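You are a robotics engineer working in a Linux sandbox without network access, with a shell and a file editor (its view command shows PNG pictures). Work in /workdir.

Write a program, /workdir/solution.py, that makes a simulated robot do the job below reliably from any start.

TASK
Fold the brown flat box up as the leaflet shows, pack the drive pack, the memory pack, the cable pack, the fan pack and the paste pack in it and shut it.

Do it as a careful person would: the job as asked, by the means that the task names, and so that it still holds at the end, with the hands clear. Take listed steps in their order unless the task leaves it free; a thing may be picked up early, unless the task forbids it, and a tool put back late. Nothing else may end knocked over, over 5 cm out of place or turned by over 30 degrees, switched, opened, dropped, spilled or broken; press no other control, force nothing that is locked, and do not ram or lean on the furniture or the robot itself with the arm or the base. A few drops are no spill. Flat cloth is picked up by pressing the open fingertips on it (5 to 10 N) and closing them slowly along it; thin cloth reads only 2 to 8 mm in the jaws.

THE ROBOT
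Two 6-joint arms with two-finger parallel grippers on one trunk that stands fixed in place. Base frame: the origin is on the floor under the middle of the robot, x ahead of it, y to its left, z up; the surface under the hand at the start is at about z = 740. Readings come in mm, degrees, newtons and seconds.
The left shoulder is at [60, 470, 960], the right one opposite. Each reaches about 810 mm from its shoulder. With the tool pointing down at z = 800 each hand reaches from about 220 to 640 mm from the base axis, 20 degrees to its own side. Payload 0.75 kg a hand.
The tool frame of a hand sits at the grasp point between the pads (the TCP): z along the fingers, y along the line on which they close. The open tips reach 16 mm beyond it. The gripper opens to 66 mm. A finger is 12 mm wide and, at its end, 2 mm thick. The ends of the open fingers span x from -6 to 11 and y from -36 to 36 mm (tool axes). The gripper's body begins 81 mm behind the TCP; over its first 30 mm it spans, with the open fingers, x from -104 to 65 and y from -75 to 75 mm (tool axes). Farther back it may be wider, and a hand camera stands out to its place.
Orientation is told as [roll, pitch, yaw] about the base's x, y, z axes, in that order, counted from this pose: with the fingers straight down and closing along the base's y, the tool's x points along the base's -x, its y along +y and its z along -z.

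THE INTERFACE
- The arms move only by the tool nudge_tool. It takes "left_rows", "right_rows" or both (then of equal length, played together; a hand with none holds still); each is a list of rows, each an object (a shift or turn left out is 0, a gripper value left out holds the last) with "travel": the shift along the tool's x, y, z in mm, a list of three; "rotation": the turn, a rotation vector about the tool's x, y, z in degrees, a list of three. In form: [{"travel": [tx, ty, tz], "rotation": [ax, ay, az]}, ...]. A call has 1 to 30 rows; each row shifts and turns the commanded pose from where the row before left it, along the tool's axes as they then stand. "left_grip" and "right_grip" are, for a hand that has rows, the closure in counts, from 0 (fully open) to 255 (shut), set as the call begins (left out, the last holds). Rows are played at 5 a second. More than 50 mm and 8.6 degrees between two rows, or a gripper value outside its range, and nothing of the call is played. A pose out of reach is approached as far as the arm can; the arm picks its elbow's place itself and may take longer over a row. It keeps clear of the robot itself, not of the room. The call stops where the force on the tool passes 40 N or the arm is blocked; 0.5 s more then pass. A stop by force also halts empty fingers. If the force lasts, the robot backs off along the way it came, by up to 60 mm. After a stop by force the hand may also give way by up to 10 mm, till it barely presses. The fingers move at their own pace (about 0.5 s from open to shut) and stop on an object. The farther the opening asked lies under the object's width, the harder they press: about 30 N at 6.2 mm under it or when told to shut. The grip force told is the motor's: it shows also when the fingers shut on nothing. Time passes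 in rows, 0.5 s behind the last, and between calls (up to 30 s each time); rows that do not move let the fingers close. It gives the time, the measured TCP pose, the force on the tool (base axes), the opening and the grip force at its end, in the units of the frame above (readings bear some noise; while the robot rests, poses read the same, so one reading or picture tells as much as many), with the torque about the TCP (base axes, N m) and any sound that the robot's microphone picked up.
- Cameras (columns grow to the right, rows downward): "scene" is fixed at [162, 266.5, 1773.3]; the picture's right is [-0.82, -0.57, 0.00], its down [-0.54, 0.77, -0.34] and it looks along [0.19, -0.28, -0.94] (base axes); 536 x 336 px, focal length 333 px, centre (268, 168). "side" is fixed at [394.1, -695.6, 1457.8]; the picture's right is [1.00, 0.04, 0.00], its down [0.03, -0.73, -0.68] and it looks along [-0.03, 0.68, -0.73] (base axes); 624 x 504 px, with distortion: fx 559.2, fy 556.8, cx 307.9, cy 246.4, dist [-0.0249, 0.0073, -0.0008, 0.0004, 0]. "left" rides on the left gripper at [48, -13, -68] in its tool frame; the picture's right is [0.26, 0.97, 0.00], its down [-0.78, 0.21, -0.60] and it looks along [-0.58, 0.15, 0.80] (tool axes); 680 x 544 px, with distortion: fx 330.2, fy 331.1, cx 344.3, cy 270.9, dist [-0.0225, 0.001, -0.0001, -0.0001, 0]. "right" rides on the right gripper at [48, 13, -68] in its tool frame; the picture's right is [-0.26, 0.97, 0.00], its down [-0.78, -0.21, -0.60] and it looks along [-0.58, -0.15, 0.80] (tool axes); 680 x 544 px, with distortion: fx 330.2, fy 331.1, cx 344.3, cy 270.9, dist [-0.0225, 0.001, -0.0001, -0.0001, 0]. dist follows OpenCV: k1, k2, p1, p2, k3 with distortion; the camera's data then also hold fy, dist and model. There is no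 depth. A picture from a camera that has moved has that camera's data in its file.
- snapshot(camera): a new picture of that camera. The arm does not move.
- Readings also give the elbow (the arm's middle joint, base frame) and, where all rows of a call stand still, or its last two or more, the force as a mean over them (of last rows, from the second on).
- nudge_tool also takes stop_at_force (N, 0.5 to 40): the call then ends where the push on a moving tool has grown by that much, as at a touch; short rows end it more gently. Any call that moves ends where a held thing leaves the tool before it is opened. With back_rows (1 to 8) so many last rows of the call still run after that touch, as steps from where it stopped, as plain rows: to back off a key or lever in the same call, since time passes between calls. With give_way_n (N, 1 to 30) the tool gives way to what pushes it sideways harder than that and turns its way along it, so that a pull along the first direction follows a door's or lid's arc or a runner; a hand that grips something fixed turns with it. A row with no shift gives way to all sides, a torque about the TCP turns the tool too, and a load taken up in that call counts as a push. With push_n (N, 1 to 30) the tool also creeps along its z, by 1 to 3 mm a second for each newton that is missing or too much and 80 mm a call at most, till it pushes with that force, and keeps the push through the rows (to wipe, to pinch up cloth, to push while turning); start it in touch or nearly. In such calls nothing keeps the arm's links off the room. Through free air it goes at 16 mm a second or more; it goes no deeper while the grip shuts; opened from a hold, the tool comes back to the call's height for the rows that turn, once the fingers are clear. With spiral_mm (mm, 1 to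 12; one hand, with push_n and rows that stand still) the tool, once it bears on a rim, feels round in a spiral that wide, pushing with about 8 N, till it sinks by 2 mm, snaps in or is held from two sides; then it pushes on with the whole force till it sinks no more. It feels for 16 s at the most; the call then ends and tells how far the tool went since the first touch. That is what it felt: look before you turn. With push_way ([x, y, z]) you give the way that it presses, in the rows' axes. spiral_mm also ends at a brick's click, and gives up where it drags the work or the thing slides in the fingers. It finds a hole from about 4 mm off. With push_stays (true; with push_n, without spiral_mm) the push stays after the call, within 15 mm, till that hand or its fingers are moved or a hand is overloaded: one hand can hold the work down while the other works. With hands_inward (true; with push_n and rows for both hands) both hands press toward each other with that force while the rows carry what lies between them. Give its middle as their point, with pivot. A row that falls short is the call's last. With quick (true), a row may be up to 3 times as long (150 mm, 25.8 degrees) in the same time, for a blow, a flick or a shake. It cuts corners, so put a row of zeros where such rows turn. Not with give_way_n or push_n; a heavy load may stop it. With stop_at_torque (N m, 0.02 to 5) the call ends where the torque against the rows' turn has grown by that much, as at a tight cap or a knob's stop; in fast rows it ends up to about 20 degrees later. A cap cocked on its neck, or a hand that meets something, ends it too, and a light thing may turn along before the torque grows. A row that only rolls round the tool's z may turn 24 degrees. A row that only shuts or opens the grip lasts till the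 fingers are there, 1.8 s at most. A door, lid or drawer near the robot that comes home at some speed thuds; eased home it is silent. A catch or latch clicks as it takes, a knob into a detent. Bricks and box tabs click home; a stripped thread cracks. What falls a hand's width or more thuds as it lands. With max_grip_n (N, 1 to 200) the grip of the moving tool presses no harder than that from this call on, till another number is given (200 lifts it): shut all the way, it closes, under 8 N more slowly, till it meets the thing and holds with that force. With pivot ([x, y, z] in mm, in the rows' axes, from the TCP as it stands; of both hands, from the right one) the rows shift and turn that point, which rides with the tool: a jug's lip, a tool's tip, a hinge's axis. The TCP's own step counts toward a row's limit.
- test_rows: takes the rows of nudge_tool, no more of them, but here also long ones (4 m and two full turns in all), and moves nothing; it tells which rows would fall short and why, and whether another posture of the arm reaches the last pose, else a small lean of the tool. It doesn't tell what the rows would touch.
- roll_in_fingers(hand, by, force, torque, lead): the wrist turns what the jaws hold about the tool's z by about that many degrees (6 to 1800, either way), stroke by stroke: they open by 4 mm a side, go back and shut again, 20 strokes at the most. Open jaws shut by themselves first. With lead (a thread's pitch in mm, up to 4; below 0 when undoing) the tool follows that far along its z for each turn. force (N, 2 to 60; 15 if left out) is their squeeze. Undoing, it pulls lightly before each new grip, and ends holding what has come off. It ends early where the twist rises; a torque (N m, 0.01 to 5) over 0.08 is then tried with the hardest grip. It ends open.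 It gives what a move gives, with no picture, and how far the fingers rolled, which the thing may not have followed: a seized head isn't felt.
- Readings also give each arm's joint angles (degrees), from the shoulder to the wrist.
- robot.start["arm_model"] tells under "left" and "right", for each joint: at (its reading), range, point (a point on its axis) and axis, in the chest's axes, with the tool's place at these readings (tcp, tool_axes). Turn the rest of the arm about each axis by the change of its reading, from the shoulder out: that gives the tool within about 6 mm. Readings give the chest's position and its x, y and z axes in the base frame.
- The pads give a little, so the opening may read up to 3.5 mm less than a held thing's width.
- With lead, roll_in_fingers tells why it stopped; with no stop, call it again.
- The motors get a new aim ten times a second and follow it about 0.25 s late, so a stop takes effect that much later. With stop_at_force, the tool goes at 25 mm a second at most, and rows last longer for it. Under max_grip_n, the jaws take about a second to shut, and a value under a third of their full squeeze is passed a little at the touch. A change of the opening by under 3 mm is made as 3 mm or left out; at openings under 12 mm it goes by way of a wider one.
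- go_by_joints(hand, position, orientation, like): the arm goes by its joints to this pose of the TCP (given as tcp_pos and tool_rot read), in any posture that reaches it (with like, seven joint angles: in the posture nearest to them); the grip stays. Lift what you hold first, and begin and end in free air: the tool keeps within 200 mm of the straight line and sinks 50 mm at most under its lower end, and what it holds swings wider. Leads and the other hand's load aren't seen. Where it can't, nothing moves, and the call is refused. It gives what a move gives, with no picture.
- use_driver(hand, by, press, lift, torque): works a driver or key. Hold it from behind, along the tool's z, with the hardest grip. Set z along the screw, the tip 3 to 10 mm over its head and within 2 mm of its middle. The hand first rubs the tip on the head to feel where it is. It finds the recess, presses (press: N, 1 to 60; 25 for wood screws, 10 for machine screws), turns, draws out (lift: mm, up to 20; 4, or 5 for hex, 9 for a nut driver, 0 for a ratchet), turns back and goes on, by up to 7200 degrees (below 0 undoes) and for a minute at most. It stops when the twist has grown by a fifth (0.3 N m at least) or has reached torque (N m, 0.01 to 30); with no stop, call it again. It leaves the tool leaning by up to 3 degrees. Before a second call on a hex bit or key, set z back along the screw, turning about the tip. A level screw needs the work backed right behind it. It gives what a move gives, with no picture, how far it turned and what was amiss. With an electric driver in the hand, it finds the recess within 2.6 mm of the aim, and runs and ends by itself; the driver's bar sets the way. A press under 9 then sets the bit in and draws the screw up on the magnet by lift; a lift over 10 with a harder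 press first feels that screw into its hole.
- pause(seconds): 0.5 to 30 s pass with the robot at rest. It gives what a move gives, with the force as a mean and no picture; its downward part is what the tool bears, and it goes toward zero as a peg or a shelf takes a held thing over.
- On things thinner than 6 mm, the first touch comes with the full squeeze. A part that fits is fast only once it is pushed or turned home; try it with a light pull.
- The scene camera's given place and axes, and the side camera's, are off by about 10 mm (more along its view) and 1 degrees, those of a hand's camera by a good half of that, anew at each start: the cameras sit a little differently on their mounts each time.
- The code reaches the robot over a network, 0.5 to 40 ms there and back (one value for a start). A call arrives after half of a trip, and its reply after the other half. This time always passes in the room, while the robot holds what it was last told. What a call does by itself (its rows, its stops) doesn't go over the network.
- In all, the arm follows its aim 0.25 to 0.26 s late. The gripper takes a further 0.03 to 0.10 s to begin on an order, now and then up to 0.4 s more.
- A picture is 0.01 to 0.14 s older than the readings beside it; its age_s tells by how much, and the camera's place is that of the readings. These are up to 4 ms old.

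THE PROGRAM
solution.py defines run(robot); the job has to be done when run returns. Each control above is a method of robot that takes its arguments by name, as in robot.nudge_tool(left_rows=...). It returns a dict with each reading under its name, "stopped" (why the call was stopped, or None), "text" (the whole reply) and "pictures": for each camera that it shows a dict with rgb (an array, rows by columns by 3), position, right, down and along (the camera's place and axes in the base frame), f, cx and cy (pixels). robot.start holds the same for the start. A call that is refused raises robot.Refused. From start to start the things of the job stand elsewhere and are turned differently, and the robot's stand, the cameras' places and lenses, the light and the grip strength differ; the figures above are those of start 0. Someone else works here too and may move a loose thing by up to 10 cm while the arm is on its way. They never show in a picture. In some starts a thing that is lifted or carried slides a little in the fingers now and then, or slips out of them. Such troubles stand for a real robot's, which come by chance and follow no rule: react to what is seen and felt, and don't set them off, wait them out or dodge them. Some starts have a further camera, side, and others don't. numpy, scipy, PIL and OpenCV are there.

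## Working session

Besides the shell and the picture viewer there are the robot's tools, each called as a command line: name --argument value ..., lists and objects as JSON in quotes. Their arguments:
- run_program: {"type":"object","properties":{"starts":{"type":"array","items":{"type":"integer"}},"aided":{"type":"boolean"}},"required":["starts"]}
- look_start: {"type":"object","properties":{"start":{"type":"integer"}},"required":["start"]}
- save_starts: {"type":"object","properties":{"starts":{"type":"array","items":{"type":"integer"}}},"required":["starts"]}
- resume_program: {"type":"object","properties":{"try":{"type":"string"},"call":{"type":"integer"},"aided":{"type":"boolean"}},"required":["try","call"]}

Start 0 reads:
clock: 0.0
left_tcp_pos: [329.4, 126.8, 1008.2]
left_tool_rot: [0.8, 0.6, -0.2]
left_force: [0.6, -0.1, 0.5]
left_wrist_torque: [-0.01, 0.04, -0.01]
left_grip_width: 66.0
left_gripper_force: 0.1
left_joint angles: [51.9, 16.2, 0.0, 78.4, 0.0, 86.5, 51.7]
left_elbow: [147.1, 359.1, 1232.0]
right_tcp_pos: [276.7, -80.9, 1061.1]
right_tool_rot: [-0.9, 0.5, 0.3]
right_force: [1.0, 0.5, -0.9]
right_wrist_torque: [-0.04, 0.03, -0.03]
right_grip_width: 66.0
right_gripper_force: 0.0
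right_joint angles: [60.9, 18.3, 0.0, 65.0, 0.0, 97.6, 60.5]
right_elbow: [132.9, -337.9, 1226.0]
chest position: [-0.0, 0.1, 960.1]
chest axes: [[1.0, 0.0, 0.0], [0.0, 1.0, 0.0], [0.0, 0.0, 1.0]]
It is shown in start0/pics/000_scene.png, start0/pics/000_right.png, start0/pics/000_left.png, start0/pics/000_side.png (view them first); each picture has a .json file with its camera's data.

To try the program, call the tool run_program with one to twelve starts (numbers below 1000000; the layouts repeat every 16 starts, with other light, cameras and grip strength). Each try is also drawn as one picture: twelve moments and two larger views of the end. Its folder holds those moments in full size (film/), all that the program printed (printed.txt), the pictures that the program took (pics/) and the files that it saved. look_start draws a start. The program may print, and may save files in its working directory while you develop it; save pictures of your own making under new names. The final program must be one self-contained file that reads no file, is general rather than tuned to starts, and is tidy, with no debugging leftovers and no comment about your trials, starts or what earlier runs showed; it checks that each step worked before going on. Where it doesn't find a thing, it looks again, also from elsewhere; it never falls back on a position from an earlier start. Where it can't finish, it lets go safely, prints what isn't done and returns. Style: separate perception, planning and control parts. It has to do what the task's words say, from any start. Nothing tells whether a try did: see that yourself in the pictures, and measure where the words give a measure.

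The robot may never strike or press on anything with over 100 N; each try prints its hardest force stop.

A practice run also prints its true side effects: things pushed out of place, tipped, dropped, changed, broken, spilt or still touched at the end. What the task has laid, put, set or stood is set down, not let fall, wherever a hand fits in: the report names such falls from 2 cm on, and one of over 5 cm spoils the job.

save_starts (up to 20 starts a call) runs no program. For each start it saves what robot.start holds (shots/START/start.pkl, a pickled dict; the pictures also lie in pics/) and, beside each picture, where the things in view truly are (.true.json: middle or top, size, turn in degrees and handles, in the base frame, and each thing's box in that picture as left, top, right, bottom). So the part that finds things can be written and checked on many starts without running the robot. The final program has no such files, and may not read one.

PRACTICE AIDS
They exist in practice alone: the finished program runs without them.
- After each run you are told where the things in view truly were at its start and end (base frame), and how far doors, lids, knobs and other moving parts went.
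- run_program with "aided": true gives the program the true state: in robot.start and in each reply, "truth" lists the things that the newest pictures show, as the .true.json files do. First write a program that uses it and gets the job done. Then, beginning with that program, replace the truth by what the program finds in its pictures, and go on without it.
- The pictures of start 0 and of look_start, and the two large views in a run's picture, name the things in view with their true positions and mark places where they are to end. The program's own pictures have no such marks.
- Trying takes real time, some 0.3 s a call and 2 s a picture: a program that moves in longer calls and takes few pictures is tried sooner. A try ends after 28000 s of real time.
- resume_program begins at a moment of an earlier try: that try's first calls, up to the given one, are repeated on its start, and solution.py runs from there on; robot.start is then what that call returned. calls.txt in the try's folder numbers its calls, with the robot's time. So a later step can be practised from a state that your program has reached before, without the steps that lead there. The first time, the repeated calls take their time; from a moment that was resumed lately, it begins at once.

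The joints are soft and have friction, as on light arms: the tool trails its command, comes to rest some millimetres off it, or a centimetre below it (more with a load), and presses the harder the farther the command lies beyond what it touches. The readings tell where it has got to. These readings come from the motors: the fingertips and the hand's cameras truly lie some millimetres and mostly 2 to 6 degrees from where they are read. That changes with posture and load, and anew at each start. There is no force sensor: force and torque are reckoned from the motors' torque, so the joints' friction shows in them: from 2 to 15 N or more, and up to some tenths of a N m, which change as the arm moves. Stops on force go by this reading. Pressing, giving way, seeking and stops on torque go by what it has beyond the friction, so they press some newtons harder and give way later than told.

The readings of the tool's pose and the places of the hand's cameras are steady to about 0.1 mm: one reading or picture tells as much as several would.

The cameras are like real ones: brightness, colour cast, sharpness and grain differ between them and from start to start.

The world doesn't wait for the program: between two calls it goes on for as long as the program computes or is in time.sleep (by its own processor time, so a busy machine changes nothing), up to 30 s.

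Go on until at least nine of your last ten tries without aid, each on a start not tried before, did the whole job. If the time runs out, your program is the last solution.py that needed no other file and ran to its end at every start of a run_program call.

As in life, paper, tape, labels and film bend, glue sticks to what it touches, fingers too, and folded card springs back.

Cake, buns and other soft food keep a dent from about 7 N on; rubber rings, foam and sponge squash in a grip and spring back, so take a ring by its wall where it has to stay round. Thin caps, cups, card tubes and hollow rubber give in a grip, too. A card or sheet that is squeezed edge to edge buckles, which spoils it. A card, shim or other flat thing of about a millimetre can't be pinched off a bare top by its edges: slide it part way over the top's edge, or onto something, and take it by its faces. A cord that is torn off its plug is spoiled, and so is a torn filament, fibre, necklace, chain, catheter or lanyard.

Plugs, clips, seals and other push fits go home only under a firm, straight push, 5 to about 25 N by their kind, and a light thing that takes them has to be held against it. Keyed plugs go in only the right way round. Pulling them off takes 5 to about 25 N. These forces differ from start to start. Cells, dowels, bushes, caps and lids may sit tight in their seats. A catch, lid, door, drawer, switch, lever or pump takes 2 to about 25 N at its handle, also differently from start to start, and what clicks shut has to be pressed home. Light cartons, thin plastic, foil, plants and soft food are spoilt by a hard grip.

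```bash
cd /workdir; ls -laR . | head -60; cat start0/pics/*.json; nproc; free -g; python3 -V
```

```text
.:
total 16
drwxr-xr-x  4 agent agent 4096 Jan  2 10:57 .
drwxr-xr-x 22 root  root  4096 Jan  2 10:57 ..
drwxr-xr-x  2 agent agent 4096 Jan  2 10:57 pics
drwxr-xr-x  3 agent agent 4096 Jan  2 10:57 start0

./pics:
total 8
drwxr-xr-x 2 agent agent 4096 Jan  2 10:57 .
drwxr-xr-x 4 agent agent 4096 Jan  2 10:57 ..

./start0:
total 12
drwxr-xr-x 3 agent agent 4096 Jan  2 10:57 .
drwxr-xr-x 4 agent agent 4096 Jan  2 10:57 ..
drwxr-xr-x 2 agent agent 4096 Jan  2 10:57 pics

./start0/pics:
total 1672
drwxr-xr-x 2 agent agent   4096 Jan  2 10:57 .
drwxr-xr-x 3 agent agent   4096 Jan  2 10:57 ..
-rw-r--r-- 1 agent agent    275 Jan  1  1970 000_left.json
-rw-r--r-- 1 agent agent 477604 Jan  1  1970 000_left.png
-rw-r--r-- 1 agent agent    275 Jan  1  1970 000_right.json
-rw-r--r-- 1 agent agent 444755 Jan  1  1970 000_right.png
-rw-r--r-- 1 agent agent    196 Jan  1  1970 000_scene.json
-rw-r--r-- 1 agent agent 281595 Jan  1  1970 000_scene.png
-rw-r--r-- 1 agent agent    275 Jan  1  1970 000_side.json
-rw-r--r-- 1 agent agent 477459 Jan  1  1970 000_side.png
{"position": [282.3, 113.3, 1076.4], "right": [-0.2525, 0.9675, 0.0156], "down": [0.7817, 0.1945, 0.5926], "along": [0.5702, 0.1618, -0.8054], "f": 330.2, "cx": 344.3, "cy": 270.9, "fy": 331.1, "dist": [-0.0225, 0.001, -0.0001, -0.0001, 0], "model": "radial", "age_s": 0.038}{"position": [229.1, -67.2, 1130.1], "right": [0.2509, 0.9679, -0.0172], "down": [0.781, -0.1919, 0.5944], "along": [0.5719, -0.1626, -0.804], "f": 330.2, "cx": 344.3, "cy": 270.9, "fy": 331.1, "dist": [-0.0225, 0.001, -0.0001, -0.0001, 0], "model": "radial", "age_s": 0.031}{"position": [162.0, 266.5, 1773.3], "right": [-0.8182, -0.5749, 0.0], "down":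 [-0.5413, 0.7705, -0.3368], "along": [0.1936, -0.2755, -0.9416], "f": 333.2, "cx": 268.0, "cy": 168.0, "age_s": 0.12}{"position": [394.1, -695.6, 1457.8], "right": [0.9993, 0.0371, 0.0], "down": [0.0272, -0.7311, -0.6817], "along": [-0.0253, 0.6813, -0.7316], "f": 559.2, "cx": 307.9, "cy": 246.4, "fy": 556.8, "dist": [-0.0249, 0.0073, -0.0008, 0.0004, 0], "model": "radial", "age_s": 0.059}2
               total        used        free      shared  buff/cache   available
Mem:               3           0           3           0           0           3
Swap:              0           0           0
Python 3.13.15
```

View /workdir/start0/pics/000_scene.png

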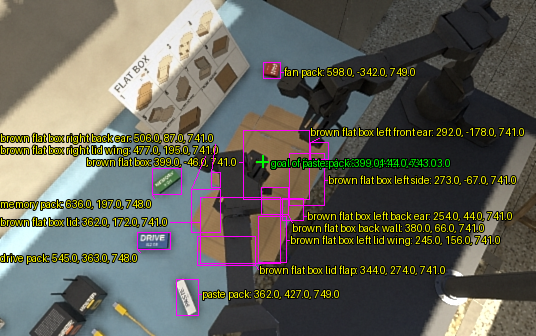

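View /workdir/start0/pics/000_side.png

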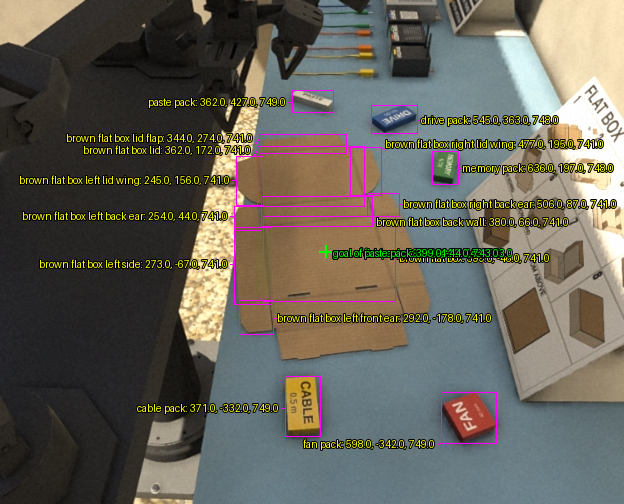

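View /workdir/start0/pics/000_left.png

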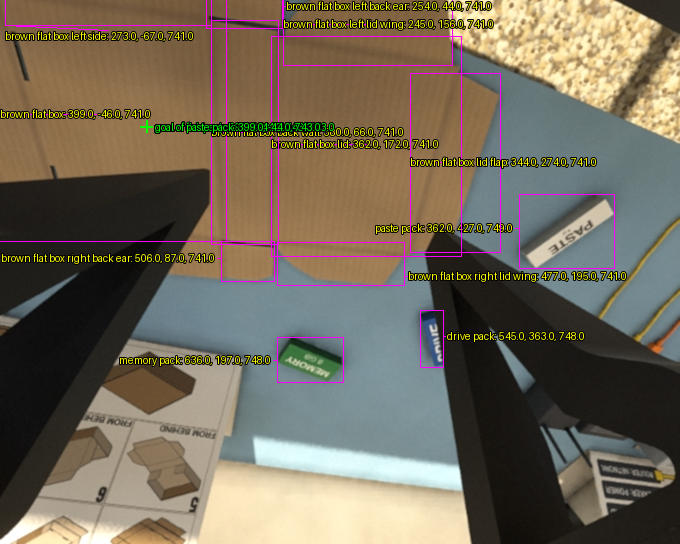

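View /workdir/start0/pics/000_right.png

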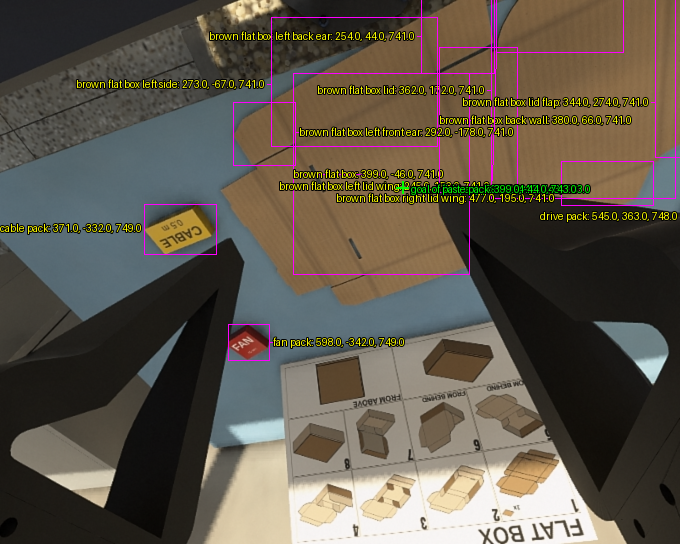

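save_starts --starts '[0,1,2,3,4,5,6,7,8,9,10,11,12,13,14,15]'

```text
shots/0: start.pkl, pics/000_scene.true.json, pics/000_right.true.json, pics/000_left.true.json, pics/000_side.true.json
shots/1: start.pkl, pics/000_scene.true.json, pics/000_right.true.json, pics/000_left.true.json, pics/000_side.true.json
shots/2: start.pkl, pics/000_scene.true.json, pics/000_right.true.json, pics/000_left.true.json, pics/000_side.true.json
shots/3: start.pkl, pics/000_scene.true.json, pics/000_right.true.json, pics/000_left.true.json, pics/000_side.true.json
shots/4: start.pkl, pics/000_scene.true.json, pics/000_right.true.json, pics/000_left.true.json, pics/000_side.true.json
shots/5: start.pkl, pics/000_scene.true.json, pics/000_right.true.json, pics/000_left.true.json, pics/000_side.true.json
shots/6: start.pkl, pics/000_scene.true.json, pics/000_right.true.json, pics/000_left.true.json, pics/000_side.true.json
shots/7: start.pkl, pics/000_scene.true.json, pics/000_right.true.json, pics/000_left.true.json, pics/000_side.true.json
shots/8: start.pkl, pics/000_scene.true.json, pics/000_right.true.json, pics/000_left.true.json, pics/000_side.true.json
shots/9: start.pkl, pics/000_scene.true.json, pics/000_right.true.json, pics/000_left.true.json, pics/000_side.true.json
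shots/10: start.pkl, pics/000_scene.true.json, pics/000_right.true.json, pics/000_left.true.json, pics/000_side.true.json
shots/11: start.pkl, pics/000_scene.true.json, pics/000_right.true.json, pics/000_left.true.json, pics/000_side.true.json
shots/12: start.pkl, pics/000_scene.true.json, pics/000_right.true.json, pics/000_left.true.json, pics/000_side.true.json
shots/13: start.pkl, pics/000_scene.true.json, pics/000_right.true.json, pics/000_left.true.json, pics/000_side.true.json
shots/14: start.pkl, pics/000_scene.true.json, pics/000_right.true.json, pics/000_left.true.json, pics/000_side.true.json
shots/15: start.pkl, pics/000_scene.true.json, pics/000_right.true.json, pics/000_left.true.json, pics/000_side.true.json
```

```bash
cd /workdir; ls shots/0 shots/0/pics shots/1/pics; cat shots/0/pics/000_side.true.json; echo; python3 -c "
import pickle,pprint
d=pickle.load(open('shots/0/start.pkl','rb'))
for k,v in d.items():
    if k=='pictures':
        for c,p in v.items(): print(c,{a:(b if a!='rgb' else b.shape) for a,b in p.items()})
    else: print(k, ':', pprint.pformat(v,width=200))
"; pip list 2>/dev/null
```

```text
shots/0:
pics
start.pkl

shots/0/pics:
000_left.json
000_left.png
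000_left.true.json
000_right.json
000_right.png
000_right.true.json
000_scene.json
000_scene.png
000_scene.true.json
000_side.json
000_side.png
000_side.true.json

shots/1/pics:
000_left.json
000_left.png
000_left.true.json
000_right.json
000_right.png
000_right.true.json
000_scene.json
000_scene.png
000_scene.true.json
000_side.json
000_side.png
000_side.true.json
{"time_s": 0.0, "things": [{"name": "brown flat box", "centre": [399.0, -46.0, 741.0], "size": [203.0, 173.0, 3.0], "yaw": 10.0, "tilt": 0, "foot_top_z": [740.0, 743.0], "box": [263, 216, 395, 301]}, {"name": "drive pack", "centre": [545.0, 363.0, 748.0], "size": [46.0, 90.0, 17.0], "yaw": 126.0, "tilt": 0, "foot_top_z": [740.0, 757.0], "box": [371, 105, 417, 133]}, {"name": "brown flat box inside", "top": [399.0, -44.0, 743.0], "size": [176.0, 136.0], "yaw": 10.0}, {"name": "memory pack", "centre": [636.0, 197.0, 748.0], "size": [40.0, 82.0, 16.0], "yaw": 166.0, "tilt": 0, "foot_top_z": [740.0, 756.0], "box": [432, 151, 458, 184]}, {"name": "cable pack", "centre": [371.0, -332.0, 749.0], "size": [42.0, 78.0, 18.0], "yaw": -174.0, "tilt": 0, "foot_top_z": [740.0, 758.0], "box": [285, 376, 320, 436]}, {"name": "fan pack", "centre": [598.0, -342.0, 749.0], "size": [52.0, 52.0, 18.0], "yaw": 22.0, "tilt": 0, "foot_top_z": [740.0, 758.0], "box": [441, 392, 496, 443]}, {"name": "paste pack", "centre": [362.0, 427.0, 749.0], "size": [24.0, 96.0, 18.0], "yaw": -118.0, "tilt": 0, "foot_top_z": [740.0, 758.0], "box": [292, 90, 333, 112]}, {"name": "brown flat box lid", "centre": [362.0, 172.0, 741.0], "moves": "turns", "axis": [0.99, 0.17, 0.0], "pivot": [376.0, 92.0, 741.0], "now": 0.0, "shut_open": [90.0, 0.0], "box": [257, 146, 364, 206]}, {"name": "brown flat box back wall", "centre": [380.0, 66.0, 741.0], "moves":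 "turns", "axis": [0.99, 0.17, 0.0], "pivot": [384.0, 39.0, 741.0], "now": -0.0, "shut_open": [90.0, 0.0], "box": [261, 196, 372, 226]}, {"name": "brown flat box left lid wing", "centre": [245.0, 156.0, 741.0], "handles": [[227.0, 165.0, 741.0]], "moves": "turns", "axis": [-0.17, 0.99, 0.0], "pivot": [266.0, 156.0, 741.0], "now": 0.0, "shut_open": [90.0, 0.0], "box": [236, 156, 263, 205]}, {"name": "brown flat box left back ear", "centre": [254.0, 44.0, 741.0], "handles": [[260.0, 68.0, 741.0]], "moves": "turns", "axis": [0.99, 0.17, 0.0], "pivot": [258.0, 14.0, 741.0], "now": 0.0, "shut_open": [90.0, 0.0], "box": [234, 206, 261, 230]}, {"name": "brown flat box lid flap", "centre": [344.0, 274.0, 741.0], "handles": [[342.0, 289.0, 741.0]], "moves": "turns", "axis": [0.99, 0.17, 0.0], "pivot": [348.0, 252.0, 741.0], "now": 0.0, "shut_open": [90.0, 0.0], "box": [259, 134, 346, 153]}, {"name": "brown flat box right lid wing", "centre": [477.0, 195.0, 741.0], "handles": [[491.0, 210.0, 741.0]], "moves": "turns", "axis": [0.17, -0.99, 0.0], "pivot": [457.0, 189.0, 741.0], "now": 0.0, "shut_open": [90.0, 0.0], "box": [350, 147, 381, 195]}, {"name": "brown flat box left side", "centre": [273.0, -67.0, 741.0], "moves": "turns", "axis": [-0.17, 0.99, 0.0], "pivot": [299.0, -63.0, 741.0], "now": 0.0, "shut_open": [90.0, 0.0], "box": [234, 227, 271, 304]}, {"name": "brown flat box right back ear", "centre": [506.0, 87.0, 741.0], "handles": [[498.0, 108.0, 741.0]], "moves": "turns", "axis": [0.99, 0.17, 0.0], "pivot": [512.0, 58.0, 741.0], "now": 0.0, "shut_open": [90.0, 0.0], "box": [367, 193, 399, 216]}, {"name": "brown flat box left front ear", "centre": [292.0, -178.0, 741.0], "handles": [[306.0, -199.0, 741.0]], "moves": "turns", "axis": [-0.99, -0.17, 0.0], "pivot": [286.0, -150.0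, 741.0], "now": -0.0, "shut_open": [90.0, 0.0], "box": [239, 300, 273, 334]}]}
stopped : None
text : ('clock: 0.0\n'
 'left_tcp_pos: [329.4, 126.8, 1008.2]\n'
 'left_tool_rot: [0.8, 0.6, -0.2]\n'
 'left_force: [0.6, -0.1, 0.5]\n'
 'left_wrist_torque: [-0.01, 0.04, -0.01]\n'
 'left_grip_width: 66.0\n'
 'left_gripper_force: 0.1\n'
 'left_joint angles: [51.9, 16.2, 0.0, 78.4, 0.0, 86.5, 51.7]\n'
 'left_elbow: [147.1, 359.1, 1232.0]\n'
 'right_tcp_pos: [276.7, -80.9, 1061.1]\n'
 'right_tool_rot: [-0.9, 0.5, 0.3]\n'
 'right_force: [1.0, 0.5, -0.9]\n'
 'right_wrist_torque: [-0.04, 0.03, -0.03]\n'
 'right_grip_width: 66.0\n'
 'right_gripper_force: 0.0\n'
 'right_joint angles: [60.9, 18.3, 0.0, 65.0, 0.0, 97.6, 60.5]\n'
 'right_elbow: [132.9, -337.9, 1226.0]\n'
 'chest position: [-0.0, 0.1, 960.1]\n'
 'chest axes: [[1.0, 0.0, 0.0], [0.0, 1.0, 0.0], [0.0, 0.0, 1.0]]')
clock : 0.0
left_tcp_pos : [329.4, 126.8, 1008.2]
left_tool_rot : [0.8, 0.6, -0.2]
left_force : [0.6, -0.1, 0.5]
left_wrist_torque : [-0.01, 0.04, -0.01]
left_grip_width : 66.0
left_gripper_force : 0.1
left_joint angles : [51.9, 16.2, 0.0, 78.4, 0.0, 86.5, 51.7]
left_elbow : [147.1, 359.1, 1232.0]
right_tcp_pos : [276.7, -80.9, 1061.1]
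right_tool_rot : [-0.9, 0.5, 0.3]
right_force : [1.0, 0.5, -0.9]
right_wrist_torque : [-0.04, 0.03, -0.03]
right_grip_width : 66.0
right_gripper_force : 0.0
right_joint angles : [60.9, 18.3, 0.0, 65.0, 0.0, 97.6, 60.5]
right_elbow : [132.9, -337.9, 1226.0]
chest position : [-0.0, 0.1, 960.1]
chest axes : [[1.0, 0.0, 0.0], [0.0, 1.0, 0.0], [0.0, 0.0, 1.0]]
scene {'position': array([ 162. ,  266.5, 1773.3]), 'right': array([-0.8182, -0.5749,  0.    ]), 'down': array([-0.5413,  0.7705, -0.3368]), 'along': array([ 0.1936, -0.2755, -0.9416]), 'f': 333.2, 'cx': 268.0, 'cy': 168.0, 'age_s': 0.12, 'rgb': (336, 536, 3)}
right {'position': array([ 229.1,  -67.2, 1130.1]), 'right': array([ 0.2509,  0.9679, -0.0172]), 'down': array([ 0.781 , -0.1919,  0.5944]), 'along': array([ 0.5719, -0.1626, -0.804 ]), 'f': 330.2, 'cx': 344.3, 'cy': 270.9, 'fy': 331.1, 'dist': array([-0.0225,  0.001 , -0.0001, -0.0001,  0.    ]), 'model': 'radial', 'age_s': 0.031, 'rgb': (544, 680, 3)}
left {'position': array([ 282.3,  113.3, 1076.4]), 'right': array([-0.2525,  0.9675,  0.0156]), 'down': array([0.7817, 0.1945, 0.5926]), 'along': array([ 0.5702,  0.1618, -0.8054]), 'f': 330.2, 'cx': 344.3, 'cy': 270.9, 'fy': 331.1, 'dist': array([-0.0225,  0.001 , -0.0001, -0.0001,  0.    ]), 'model': 'radial', 'age_s': 0.038, 'rgb': (544, 680, 3)}
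side {'position': array([ 394.1, -695.6, 1457.8]), 'right': array([0.9993, 0.0371, 0.    ]), 'down': array([ 0.0272, -0.7311, -0.6817]), 'along': array([-0.0253,  0.6813, -0.7316]), 'f': 559.2, 'cx': 307.9, 'cy': 246.4, 'fy': 556.8, 'dist': array([-0.0249,  0.0073, -0.0008,  0.0004,  0.    ]), 'model': 'radial', 'age_s': 0.059, 'rgb': (504, 624, 3)}
arm_model : {'left': {'at': [51.91, 16.16, 0.0, 78.38, -0.04, 86.48, 51.66],
          'axis': [[0.0, 0.0, -1.0], [0.787, 0.6169, 0.0], [0.0, 0.0, 0.0], [0.787, 0.6169, 0.0], [-0.615, 0.7846, 0.0793], [0.7871, 0.6169, 0.0006], [0.0105, -0.0145, 0.9998]],
          'point': [[60.0, 470.0, -48.0], [60.0, 470.0, 0.0], [60.0, 470.0, 0.0], [146.8, 359.3, 271.6], [269.8, 202.3, 255.7], [331.3, 123.9, 247.8], [330.2, 125.4, 143.1]],
          'range': [[-175.0, 175.0], [-104.0, 70.0], [0.0, 0.0], [2.0, 178.0], [-175.0, 175.0], [-105.0, 126.0], [-175.0, 175.0]],
          'slides': [False, False, False, False, False, False, False],
          'tcp': [329.3, 126.8, 48.1],
          'tool_axes': [[-0.9999, 0.0035, 0.0098], [0.0037, 0.9999, 0.0145], [-0.0098, 0.0145, -0.9998]]},
 'right': {'at': [60.89, 18.33, 0.0, 65.03, 0.01, 97.64, 60.55],
           'axis': [[0.0, 0.0, 1.0], [-0.8737, 0.4865, 0.0], [0.0, 0.0, 0.0], [-0.8737, 0.4865, 0.0], [0.4833, 0.8678, 0.1156], [-0.8737, 0.4865, 0.0002], [-0.0087, -0.0152, -0.9998]],
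           'point': [[60.0, -470.0, -48.1], [60.0, -470.0, 0.0], [60.0, -470.0, 0.0], [133.4, -338.2, 266.0], [230.1, -164.6, 289.2], [278.4, -77.8, 300.7], [277.5, -79.4, 196.0]],
           'range': [[-175.0, 175.0], [-104.0, 70.0], [0.0, 0.0], [2.0, 178.0], [-175.0, 175.0], [-105.0, 126.0], [-175.0, 175.0]],
           'slides': [False, False, False, False, False, False, False],
           'tcp': [276.7, -80.9, 101.0],
           'tool_axes': [[-1.0, -0.0051, 0.008], [-0.0052, 0.9999, -0.0152], [-0.0079, -0.0152, -0.9999]]}}
```

```bash
cd /workdir; python3 -c "
import numpy,scipy,cv2,PIL; print(numpy.__version__,scipy.__version__,cv2.__version__,PIL.__version__)
try:
    import mujoco; print('mj')
except Exception as e: print(e)
try:
    import matplotlib; print('mpl')
except Exception as e: print(e)
"
mkdir -p v; cat > t1.py <<'E'
import json,glob,pickle,cv2,numpy as np
for s in range(16):
    T={}
    for f in glob.glob(f'shots/{s}/pics/*.true.json'):
        for t in json.load(open(f))['things']: T[t['name']]=t
    print('==',s)
    for n,t in T.items():
        if 'moves' in t: continue
        print('  ',n,t.get('centre',t.get('top')),t['size'],t['yaw'],t.get('foot_top_z'))
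    if s==0:
        for n,t in T.items():
            if 'moves' in t: print(t)
ims=[]
for s in range(16):
    ims.append(cv2.imread(f'shots/{s}/pics/000_scene.png'))
for k in range(2):
    cv2.imwrite(f'v/scenes{k}.png',np.vstack([np.hstack(ims[k*8+i*3:k*8+min(8,i*3+3)]+([np.zeros_like(ims[0])] if i==2 else [])) for i in range(3)]))
ims=[cv2.imread(f'shots/{s}/pics/000_side.png') for s in range(16)]
print([None if i is None else i.shape for i in ims])
E
python3 t1.py
```

```text
2.3.5 1.16.1 4.12.0 12.3.0
mj
No module named 'matplotlib'
== 0
   brown flat box [399.0, -46.0, 741.0] [203.0, 173.0, 3.0] 10.0 [740.0, 743.0]
   drive pack [545.0, 363.0, 748.0] [46.0, 90.0, 17.0] 126.0 [740.0, 757.0]
   brown flat box inside [399.0, -44.0, 743.0] [176.0, 136.0] 10.0 None
   memory pack [636.0, 197.0, 748.0] [40.0, 82.0, 16.0] 166.0 [740.0, 756.0]
   cable pack [371.0, -332.0, 749.0] [42.0, 78.0, 18.0] -174.0 [740.0, 758.0]
   fan pack [598.0, -342.0, 749.0] [52.0, 52.0, 18.0] 22.0 [740.0, 758.0]
   paste pack [362.0, 427.0, 749.0] [24.0, 96.0, 18.0] -118.0 [740.0, 758.0]
{'name': 'brown flat box lid', 'centre': [362.0, 172.0, 741.0], 'moves': 'turns', 'axis': [0.99, 0.17, 0.0], 'pivot': [376.0, 92.0, 741.0], 'now': 0.0, 'shut_open': [90.0, 0.0], 'box': [271, 36, 461, 256]}
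{'name': 'brown flat box back wall', 'centre': [380.0, 66.0, 741.0], 'moves': 'turns', 'axis': [0.99, 0.17, 0.0], 'pivot': [384.0, 39.0, 741.0], 'now': -0.0, 'shut_open': [90.0, 0.0], 'box': [211, 20, 278, 244]}
{'name': 'brown flat box left lid wing', 'centre': [245.0, 156.0, 741.0], 'handles': [[227.0, 165.0, 741.0]], 'moves': 'turns', 'axis': [-0.17, 0.99, 0.0], 'pivot': [266.0, 156.0, 741.0], 'now': 0.0, 'shut_open': [90.0, 0.0], 'box': [283, -15, 452, 65]}
{'name': 'brown flat box left back ear', 'centre': [254.0, 44.0, 741.0], 'handles': [[260.0, 68.0, 741.0]], 'moves': 'turns', 'axis': [0.99, 0.17, 0.0], 'pivot': [258.0, 14.0, 741.0], 'now': 0.0, 'shut_open': [90.0, 0.0], 'box': [206, -15, 282, 28]}
{'name': 'brown flat box lid flap', 'centre': [344.0, 274.0, 741.0], 'handles': [[342.0, 289.0, 741.0]], 'moves': 'turns', 'axis': [0.99, 0.17, 0.0], 'pivot': [348.0, 252.0, 741.0], 'now': 0.0, 'shut_open': [90.0, 0.0], 'box': [410, 73, 500, 252]}
{'name': 'brown flat box right lid wing', 'centre': [477.0, 195.0, 741.0], 'handles': [[491.0, 210.0, 741.0]], 'moves': 'turns', 'axis': [0.17, -0.99, 0.0], 'pivot': [457.0, 189.0, 741.0], 'now': 0.0, 'shut_open': [90.0, 0.0], 'box': [277, 242, 404, 285]}
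{'name': 'brown flat box left side', 'centre': [273.0, -67.0, 741.0], 'moves': 'turns', 'axis': [-0.17, 0.99, 0.0], 'pivot': [299.0, -63.0, 741.0], 'now': 0.0, 'shut_open': [90.0, 0.0], 'box': [5, -14, 211, 25]}
{'name': 'brown flat box right back ear', 'centre': [506.0, 87.0, 741.0], 'handles': [[498.0, 108.0, 741.0]], 'moves': 'turns', 'axis': [0.99, 0.17, 0.0], 'pivot': [512.0, 58.0, 741.0], 'now': 0.0, 'shut_open': [90.0, 0.0], 'box': [221, 241, 274, 281]}
{'name': 'brown flat box left front ear', 'centre': [292.0, -178.0, 741.0], 'handles': [[306.0, -199.0, 741.0]], 'moves': 'turns', 'axis': [-0.99, -0.17, 0.0], 'pivot': [286.0, -150.0, 741.0], 'now': -0.0, 'shut_open': [90.0, 0.0]}
== 1
   brown flat box [411.0, -69.0, 741.0] [203.0, 173.0, 3.0] -12.0 [740.0, 743.0]
   drive pack [428.0, 339.0, 748.0] [46.0, 90.0, 17.0] -74.0 [740.0, 757.0]
   brown flat box inside [412.0, -67.0, 743.0] [176.0, 136.0] -12.0 None
   memory pack [293.0, 329.0, 748.0] [40.0, 82.0, 16.0] -3.0 [740.0, 756.0]
   cable pack [481.0, -332.0, 749.0] [42.0, 78.0, 18.0] -141.0 [740.0, 758.0]
   fan pack [430.0, -488.0, 749.0] [52.0, 52.0, 18.0] 110.0 [740.0, 758.0]
   paste pack [575.0, 380.0, 749.0] [24.0, 96.0, 18.0] -101.0 [740.0, 758.0]
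== 2
   brown flat box [412.0, -15.0, 741.0] [203.0, 173.0, 3.0] -6.0 [740.0, 743.0]
   drive pack [643.0, 300.0, 748.0] [46.0, 90.0, 17.0] -166.0 [740.0, 757.0]
   brown flat box inside [413.0, -13.0, 743.0] [176.0, 136.0] -6.0 None
   memory pack [615.0, 477.0, 748.0] [40.0, 82.0, 16.0] -153.0 [740.0, 756.0]
   cable pack [361.0, -408.0, 749.0] [42.0, 78.0, 18.0] 10.0 [740.0, 758.0]
   fan pack [404.0, -291.0, 749.0] [52.0, 52.0, 18.0] -44.0 [740.0, 758.0]
   paste pack [498.0, 493.0, 749.0] [24.0, 96.0, 18.0] -42.0 [740.0, 758.0]
== 3
   brown flat box [399.0, 32.0, 741.0] [203.0, 173.0, 3.0] 180.0 [740.0, 743.0]
   drive pack [537.0, 287.0, 748.0] [46.0, 90.0, 17.0] -121.0 [740.0, 757.0]
   brown flat box inside [399.0, 31.0, 743.0] [176.0, 136.0] 180.0 None
   memory pack [330.0, 287.0, 748.0] [40.0, 82.0, 16.0] -91.0 [740.0, 756.0]
   cable pack [495.0, -413.0, 749.0] [42.0, 78.0, 18.0] 92.0 [740.0, 758.0]
   fan pack [388.0, -441.0, 749.0] [52.0, 52.0, 18.0] -61.0 [740.0, 758.0]
   paste pack [354.0, 369.0, 749.0] [24.0, 96.0, 18.0] -84.0 [740.0, 758.0]
== 4
   brown flat box [464.0, -95.0, 741.0] [203.0, 173.0, 3.0] -5.0 [740.0, 743.0]
   drive pack [498.0, 401.0, 748.0] [46.0, 90.0, 17.0] -138.0 [740.0, 757.0]
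   brown flat box inside [464.0, -94.0, 743.0] [176.0, 136.0] -5.0 None
   memory pack [316.0, 278.0, 748.0] [40.0, 82.0, 16.0] -121.0 [740.0, 756.0]
   cable pack [511.0, -416.0, 749.0] [42.0, 78.0, 18.0] 41.0 [740.0, 758.0]
   fan pack [403.0, -420.0, 749.0] [52.0, 52.0, 18.0] 151.0 [740.0, 758.0]
   paste pack [371.0, 415.0, 749.0] [24.0, 96.0, 18.0] 127.0 [740.0, 758.0]
== 5
   brown flat box [406.0, -84.0, 741.0] [203.0, 173.0, 3.0] 2.0 [740.0, 743.0]
   drive pack [571.0, 293.0, 748.0] [46.0, 90.0, 17.0] -98.0 [740.0, 757.0]
   brown flat box inside [406.0, -83.0, 743.0] [176.0, 136.0] 2.0 None
   memory pack [321.0, 487.0, 748.0] [40.0, 82.0, 16.0] -166.0 [740.0, 756.0]
   cable pack [466.0, -355.0, 749.0] [42.0, 78.0, 18.0] 71.0 [740.0, 758.0]
   fan pack [361.0, -370.0, 749.0] [52.0, 52.0, 18.0] 34.0 [740.0, 758.0]
   paste pack [540.0, 454.0, 749.0] [24.0, 96.0, 18.0] -137.0 [740.0, 758.0]
== 6
   brown flat box [411.0, -172.0, 741.0] [203.0, 173.0, 3.0] -24.0 [740.0, 743.0]
   drive pack [554.0, 373.0, 748.0] [46.0, 90.0, 17.0] -143.0 [740.0, 757.0]
   brown flat box inside [411.0, -170.0, 743.0] [176.0, 136.0] -24.0 None
   memory pack [371.0, 205.0, 748.0] [40.0, 82.0, 16.0] -64.0 [740.0, 756.0]
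   cable pack [493.0, -406.0, 749.0] [42.0, 78.0, 18.0] -56.0 [740.0, 758.0]
   fan pack [496.0, -537.0, 749.0] [52.0, 52.0, 18.0] -150.0 [740.0, 758.0]
   paste pack [387.0, 316.0, 749.0] [24.0, 96.0, 18.0] -53.0 [740.0, 758.0]
== 7
   brown flat box [439.0, -99.0, 741.0] [203.0, 173.0, 3.0] 3.0 [740.0, 743.0]
   drive pack [583.0, 351.0, 748.0] [46.0, 90.0, 17.0] -17.0 [740.0, 757.0]
   brown flat box inside [439.0, -97.0, 743.0] [176.0, 136.0] 3.0 None
   memory pack [423.0, 327.0, 748.0] [40.0, 82.0, 16.0] -133.0 [740.0, 756.0]
   cable pack [607.0, -329.0, 749.0] [42.0, 78.0, 18.0] -16.0 [740.0, 758.0]
   fan pack [461.0, -379.0, 749.0] [52.0, 52.0, 18.0] -83.0 [740.0, 758.0]
   paste pack [405.0, 466.0, 749.0] [24.0, 96.0, 18.0] 15.0 [740.0, 758.0]
== 8
   brown flat box [443.0, -132.0, 741.0] [203.0, 173.0, 3.0] 32.0 [740.0, 743.0]
   drive pack [522.0, 290.0, 748.0] [46.0, 90.0, 17.0] 39.0 [740.0, 757.0]
   brown flat box inside [442.0, -131.0, 743.0] [176.0, 136.0] 32.0 None
   memory pack [402.0, 283.0, 748.0] [40.0, 82.0, 16.0] 128.0 [740.0, 756.0]
   cable pack [556.0, -413.0, 749.0] [42.0, 78.0, 18.0] -145.0 [740.0, 758.0]
   fan pack [308.0, -421.0, 749.0] [52.0, 52.0, 18.0] -56.0 [740.0, 758.0]
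   paste pack [374.0, 406.0, 749.0] [24.0, 96.0, 18.0] -126.0 [740.0, 758.0]
== 9
   brown flat box [352.0, -67.0, 741.0] [203.0, 173.0, 3.0] -30.0 [740.0, 743.0]
   drive pack [336.0, 301.0, 748.0] [46.0, 90.0, 17.0] 61.0 [740.0, 757.0]
   brown flat box inside [353.0, -65.0, 743.0] [176.0, 136.0] -30.0 None
   memory pack [304.0, 440.0, 748.0] [40.0, 82.0, 16.0] -161.0 [740.0, 756.0]
   cable pack [449.0, -309.0, 749.0] [42.0, 78.0, 18.0] -64.0 [740.0, 758.0]
   fan pack [292.0, -436.0, 749.0] [52.0, 52.0, 18.0] -108.0 [740.0, 758.0]
   paste pack [483.0, 374.0, 749.0] [24.0, 96.0, 18.0] 91.0 [740.0, 758.0]
== 10
   brown flat box [450.0, -73.0, 741.0] [203.0, 173.0, 3.0] -13.0 [740.0, 743.0]
   drive pack [549.0, 376.0, 748.0] [46.0, 90.0, 17.0] -85.0 [740.0, 757.0]
   brown flat box inside [450.0, -71.0, 743.0] [176.0, 136.0] -13.0 None
   memory pack [345.0, 483.0, 748.0] [40.0, 82.0, 16.0] 148.0 [740.0, 756.0]
   cable pack [417.0, -312.0, 749.0] [42.0, 78.0, 18.0] -65.0 [740.0, 758.0]
   fan pack [313.0, -335.0, 749.0] [52.0, 52.0, 18.0] 57.0 [740.0, 758.0]
   paste pack [476.0, 483.0, 749.0] [24.0, 96.0, 18.0] -65.0 [740.0, 758.0]
== 11
   brown flat box [455.0, -154.0, 741.0] [203.0, 173.0, 3.0] -4.0 [740.0, 743.0]
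   drive pack [473.0, 266.0, 748.0] [46.0, 90.0, 17.0] 30.0 [740.0, 757.0]
   brown flat box inside [455.0, -152.0, 743.0] [176.0, 136.0] -4.0 None
   memory pack [289.0, 230.0, 748.0] [40.0, 82.0, 16.0] 35.0 [740.0, 756.0]
   cable pack [426.0, -483.0, 749.0] [42.0, 78.0, 18.0] 119.0 [740.0, 758.0]
   fan pack [308.0, -436.0, 749.0] [52.0, 52.0, 18.0] -84.0 [740.0, 758.0]
   paste pack [448.0, 412.0, 749.0] [24.0, 96.0, 18.0] 78.0 [740.0, 758.0]
== 12
   brown flat box [444.0, -90.0, 741.0] [203.0, 173.0, 3.0] 2.0 [740.0, 743.0]
   drive pack [395.0, 388.0, 748.0] [46.0, 90.0, 17.0] -70.0 [740.0, 757.0]
   brown flat box inside [444.0, -89.0, 743.0] [176.0, 136.0] 2.0 None
   memory pack [558.0, 321.0, 748.0] [40.0, 82.0, 16.0] 99.0 [740.0, 756.0]
   cable pack [494.0, -427.0, 749.0] [42.0, 78.0, 18.0] 166.0 [740.0, 758.0]
   fan pack [357.0, -381.0, 749.0] [52.0, 52.0, 18.0] -12.0 [740.0, 758.0]
   paste pack [448.0, 538.0, 749.0] [24.0, 96.0, 18.0] -42.0 [740.0, 758.0]
== 13
   brown flat box [369.0, -12.0, 741.0] [203.0, 173.0, 3.0] 15.0 [740.0, 743.0]
   drive pack [549.0, 269.0, 748.0] [46.0, 90.0, 17.0] 71.0 [740.0, 757.0]
   brown flat box inside [368.0, -11.0, 743.0] [176.0, 136.0] 15.0 None
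   memory pack [262.0, 401.0, 748.0] [40.0, 82.0, 16.0] -110.0 [740.0, 756.0]
   cable pack [526.0, -467.0, 749.0] [42.0, 78.0, 18.0] 130.0 [740.0, 758.0]
   fan pack [375.0, -380.0, 749.0] [52.0, 52.0, 18.0] 14.0 [740.0, 758.0]
   paste pack [463.0, 424.0, 749.0] [24.0, 96.0, 18.0] -145.0 [740.0, 758.0]
== 14
   brown flat box [424.0, -179.0, 741.0] [203.0, 173.0, 3.0] 7.0 [740.0, 743.0]
   drive pack [555.0, 237.0, 748.0] [46.0, 90.0, 17.0] 166.0 [740.0, 757.0]
   brown flat box inside [424.0, -178.0, 743.0] [176.0, 136.0] 7.0 None
   memory pack [425.0, 242.0, 748.0] [40.0, 82.0, 16.0] -132.0 [740.0, 756.0]
   cable pack [678.0, -376.0, 749.0] [42.0, 78.0, 18.0] -105.0 [740.0, 758.0]
   fan pack [430.0, -530.0, 749.0] [52.0, 52.0, 18.0] 98.0 [740.0, 758.0]
   paste pack [465.0, 352.0, 749.0] [24.0, 96.0, 18.0] -80.0 [740.0, 758.0]
== 15
   brown flat box [389.0, -100.0, 741.0] [203.0, 173.0, 3.0] -1.0 [740.0, 743.0]
   drive pack [450.0, 342.0, 748.0] [46.0, 90.0, 17.0] -125.0 [740.0, 757.0]
   brown flat box inside [389.0, -98.0, 743.0] [176.0, 136.0] -1.0 None
   memory pack [512.0, 554.0, 748.0] [40.0, 82.0, 16.0] -124.0 [740.0, 756.0]
   cable pack [561.0, -376.0, 749.0] [42.0, 78.0, 18.0] -34.0 [740.0, 758.0]
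   fan pack [298.0, -350.0, 749.0] [52.0, 52.0, 18.0] -119.0 [740.0, 758.0]
   paste pack [466.0, 464.0, 749.0] [24.0, 96.0, 18.0] -94.0 [740.0, 758.0]
[(504, 624, 3), (504, 624, 3), (504, 624, 3), (504, 624, 3), (504, 624, 3), (504, 624, 3), (504, 624, 3), (504, 624, 3), (504, 624, 3), (504, 624, 3), (504, 624, 3), (504, 624, 3), (504, 624, 3), (504, 624, 3), (504, 624, 3), (504, 624, 3)]
```

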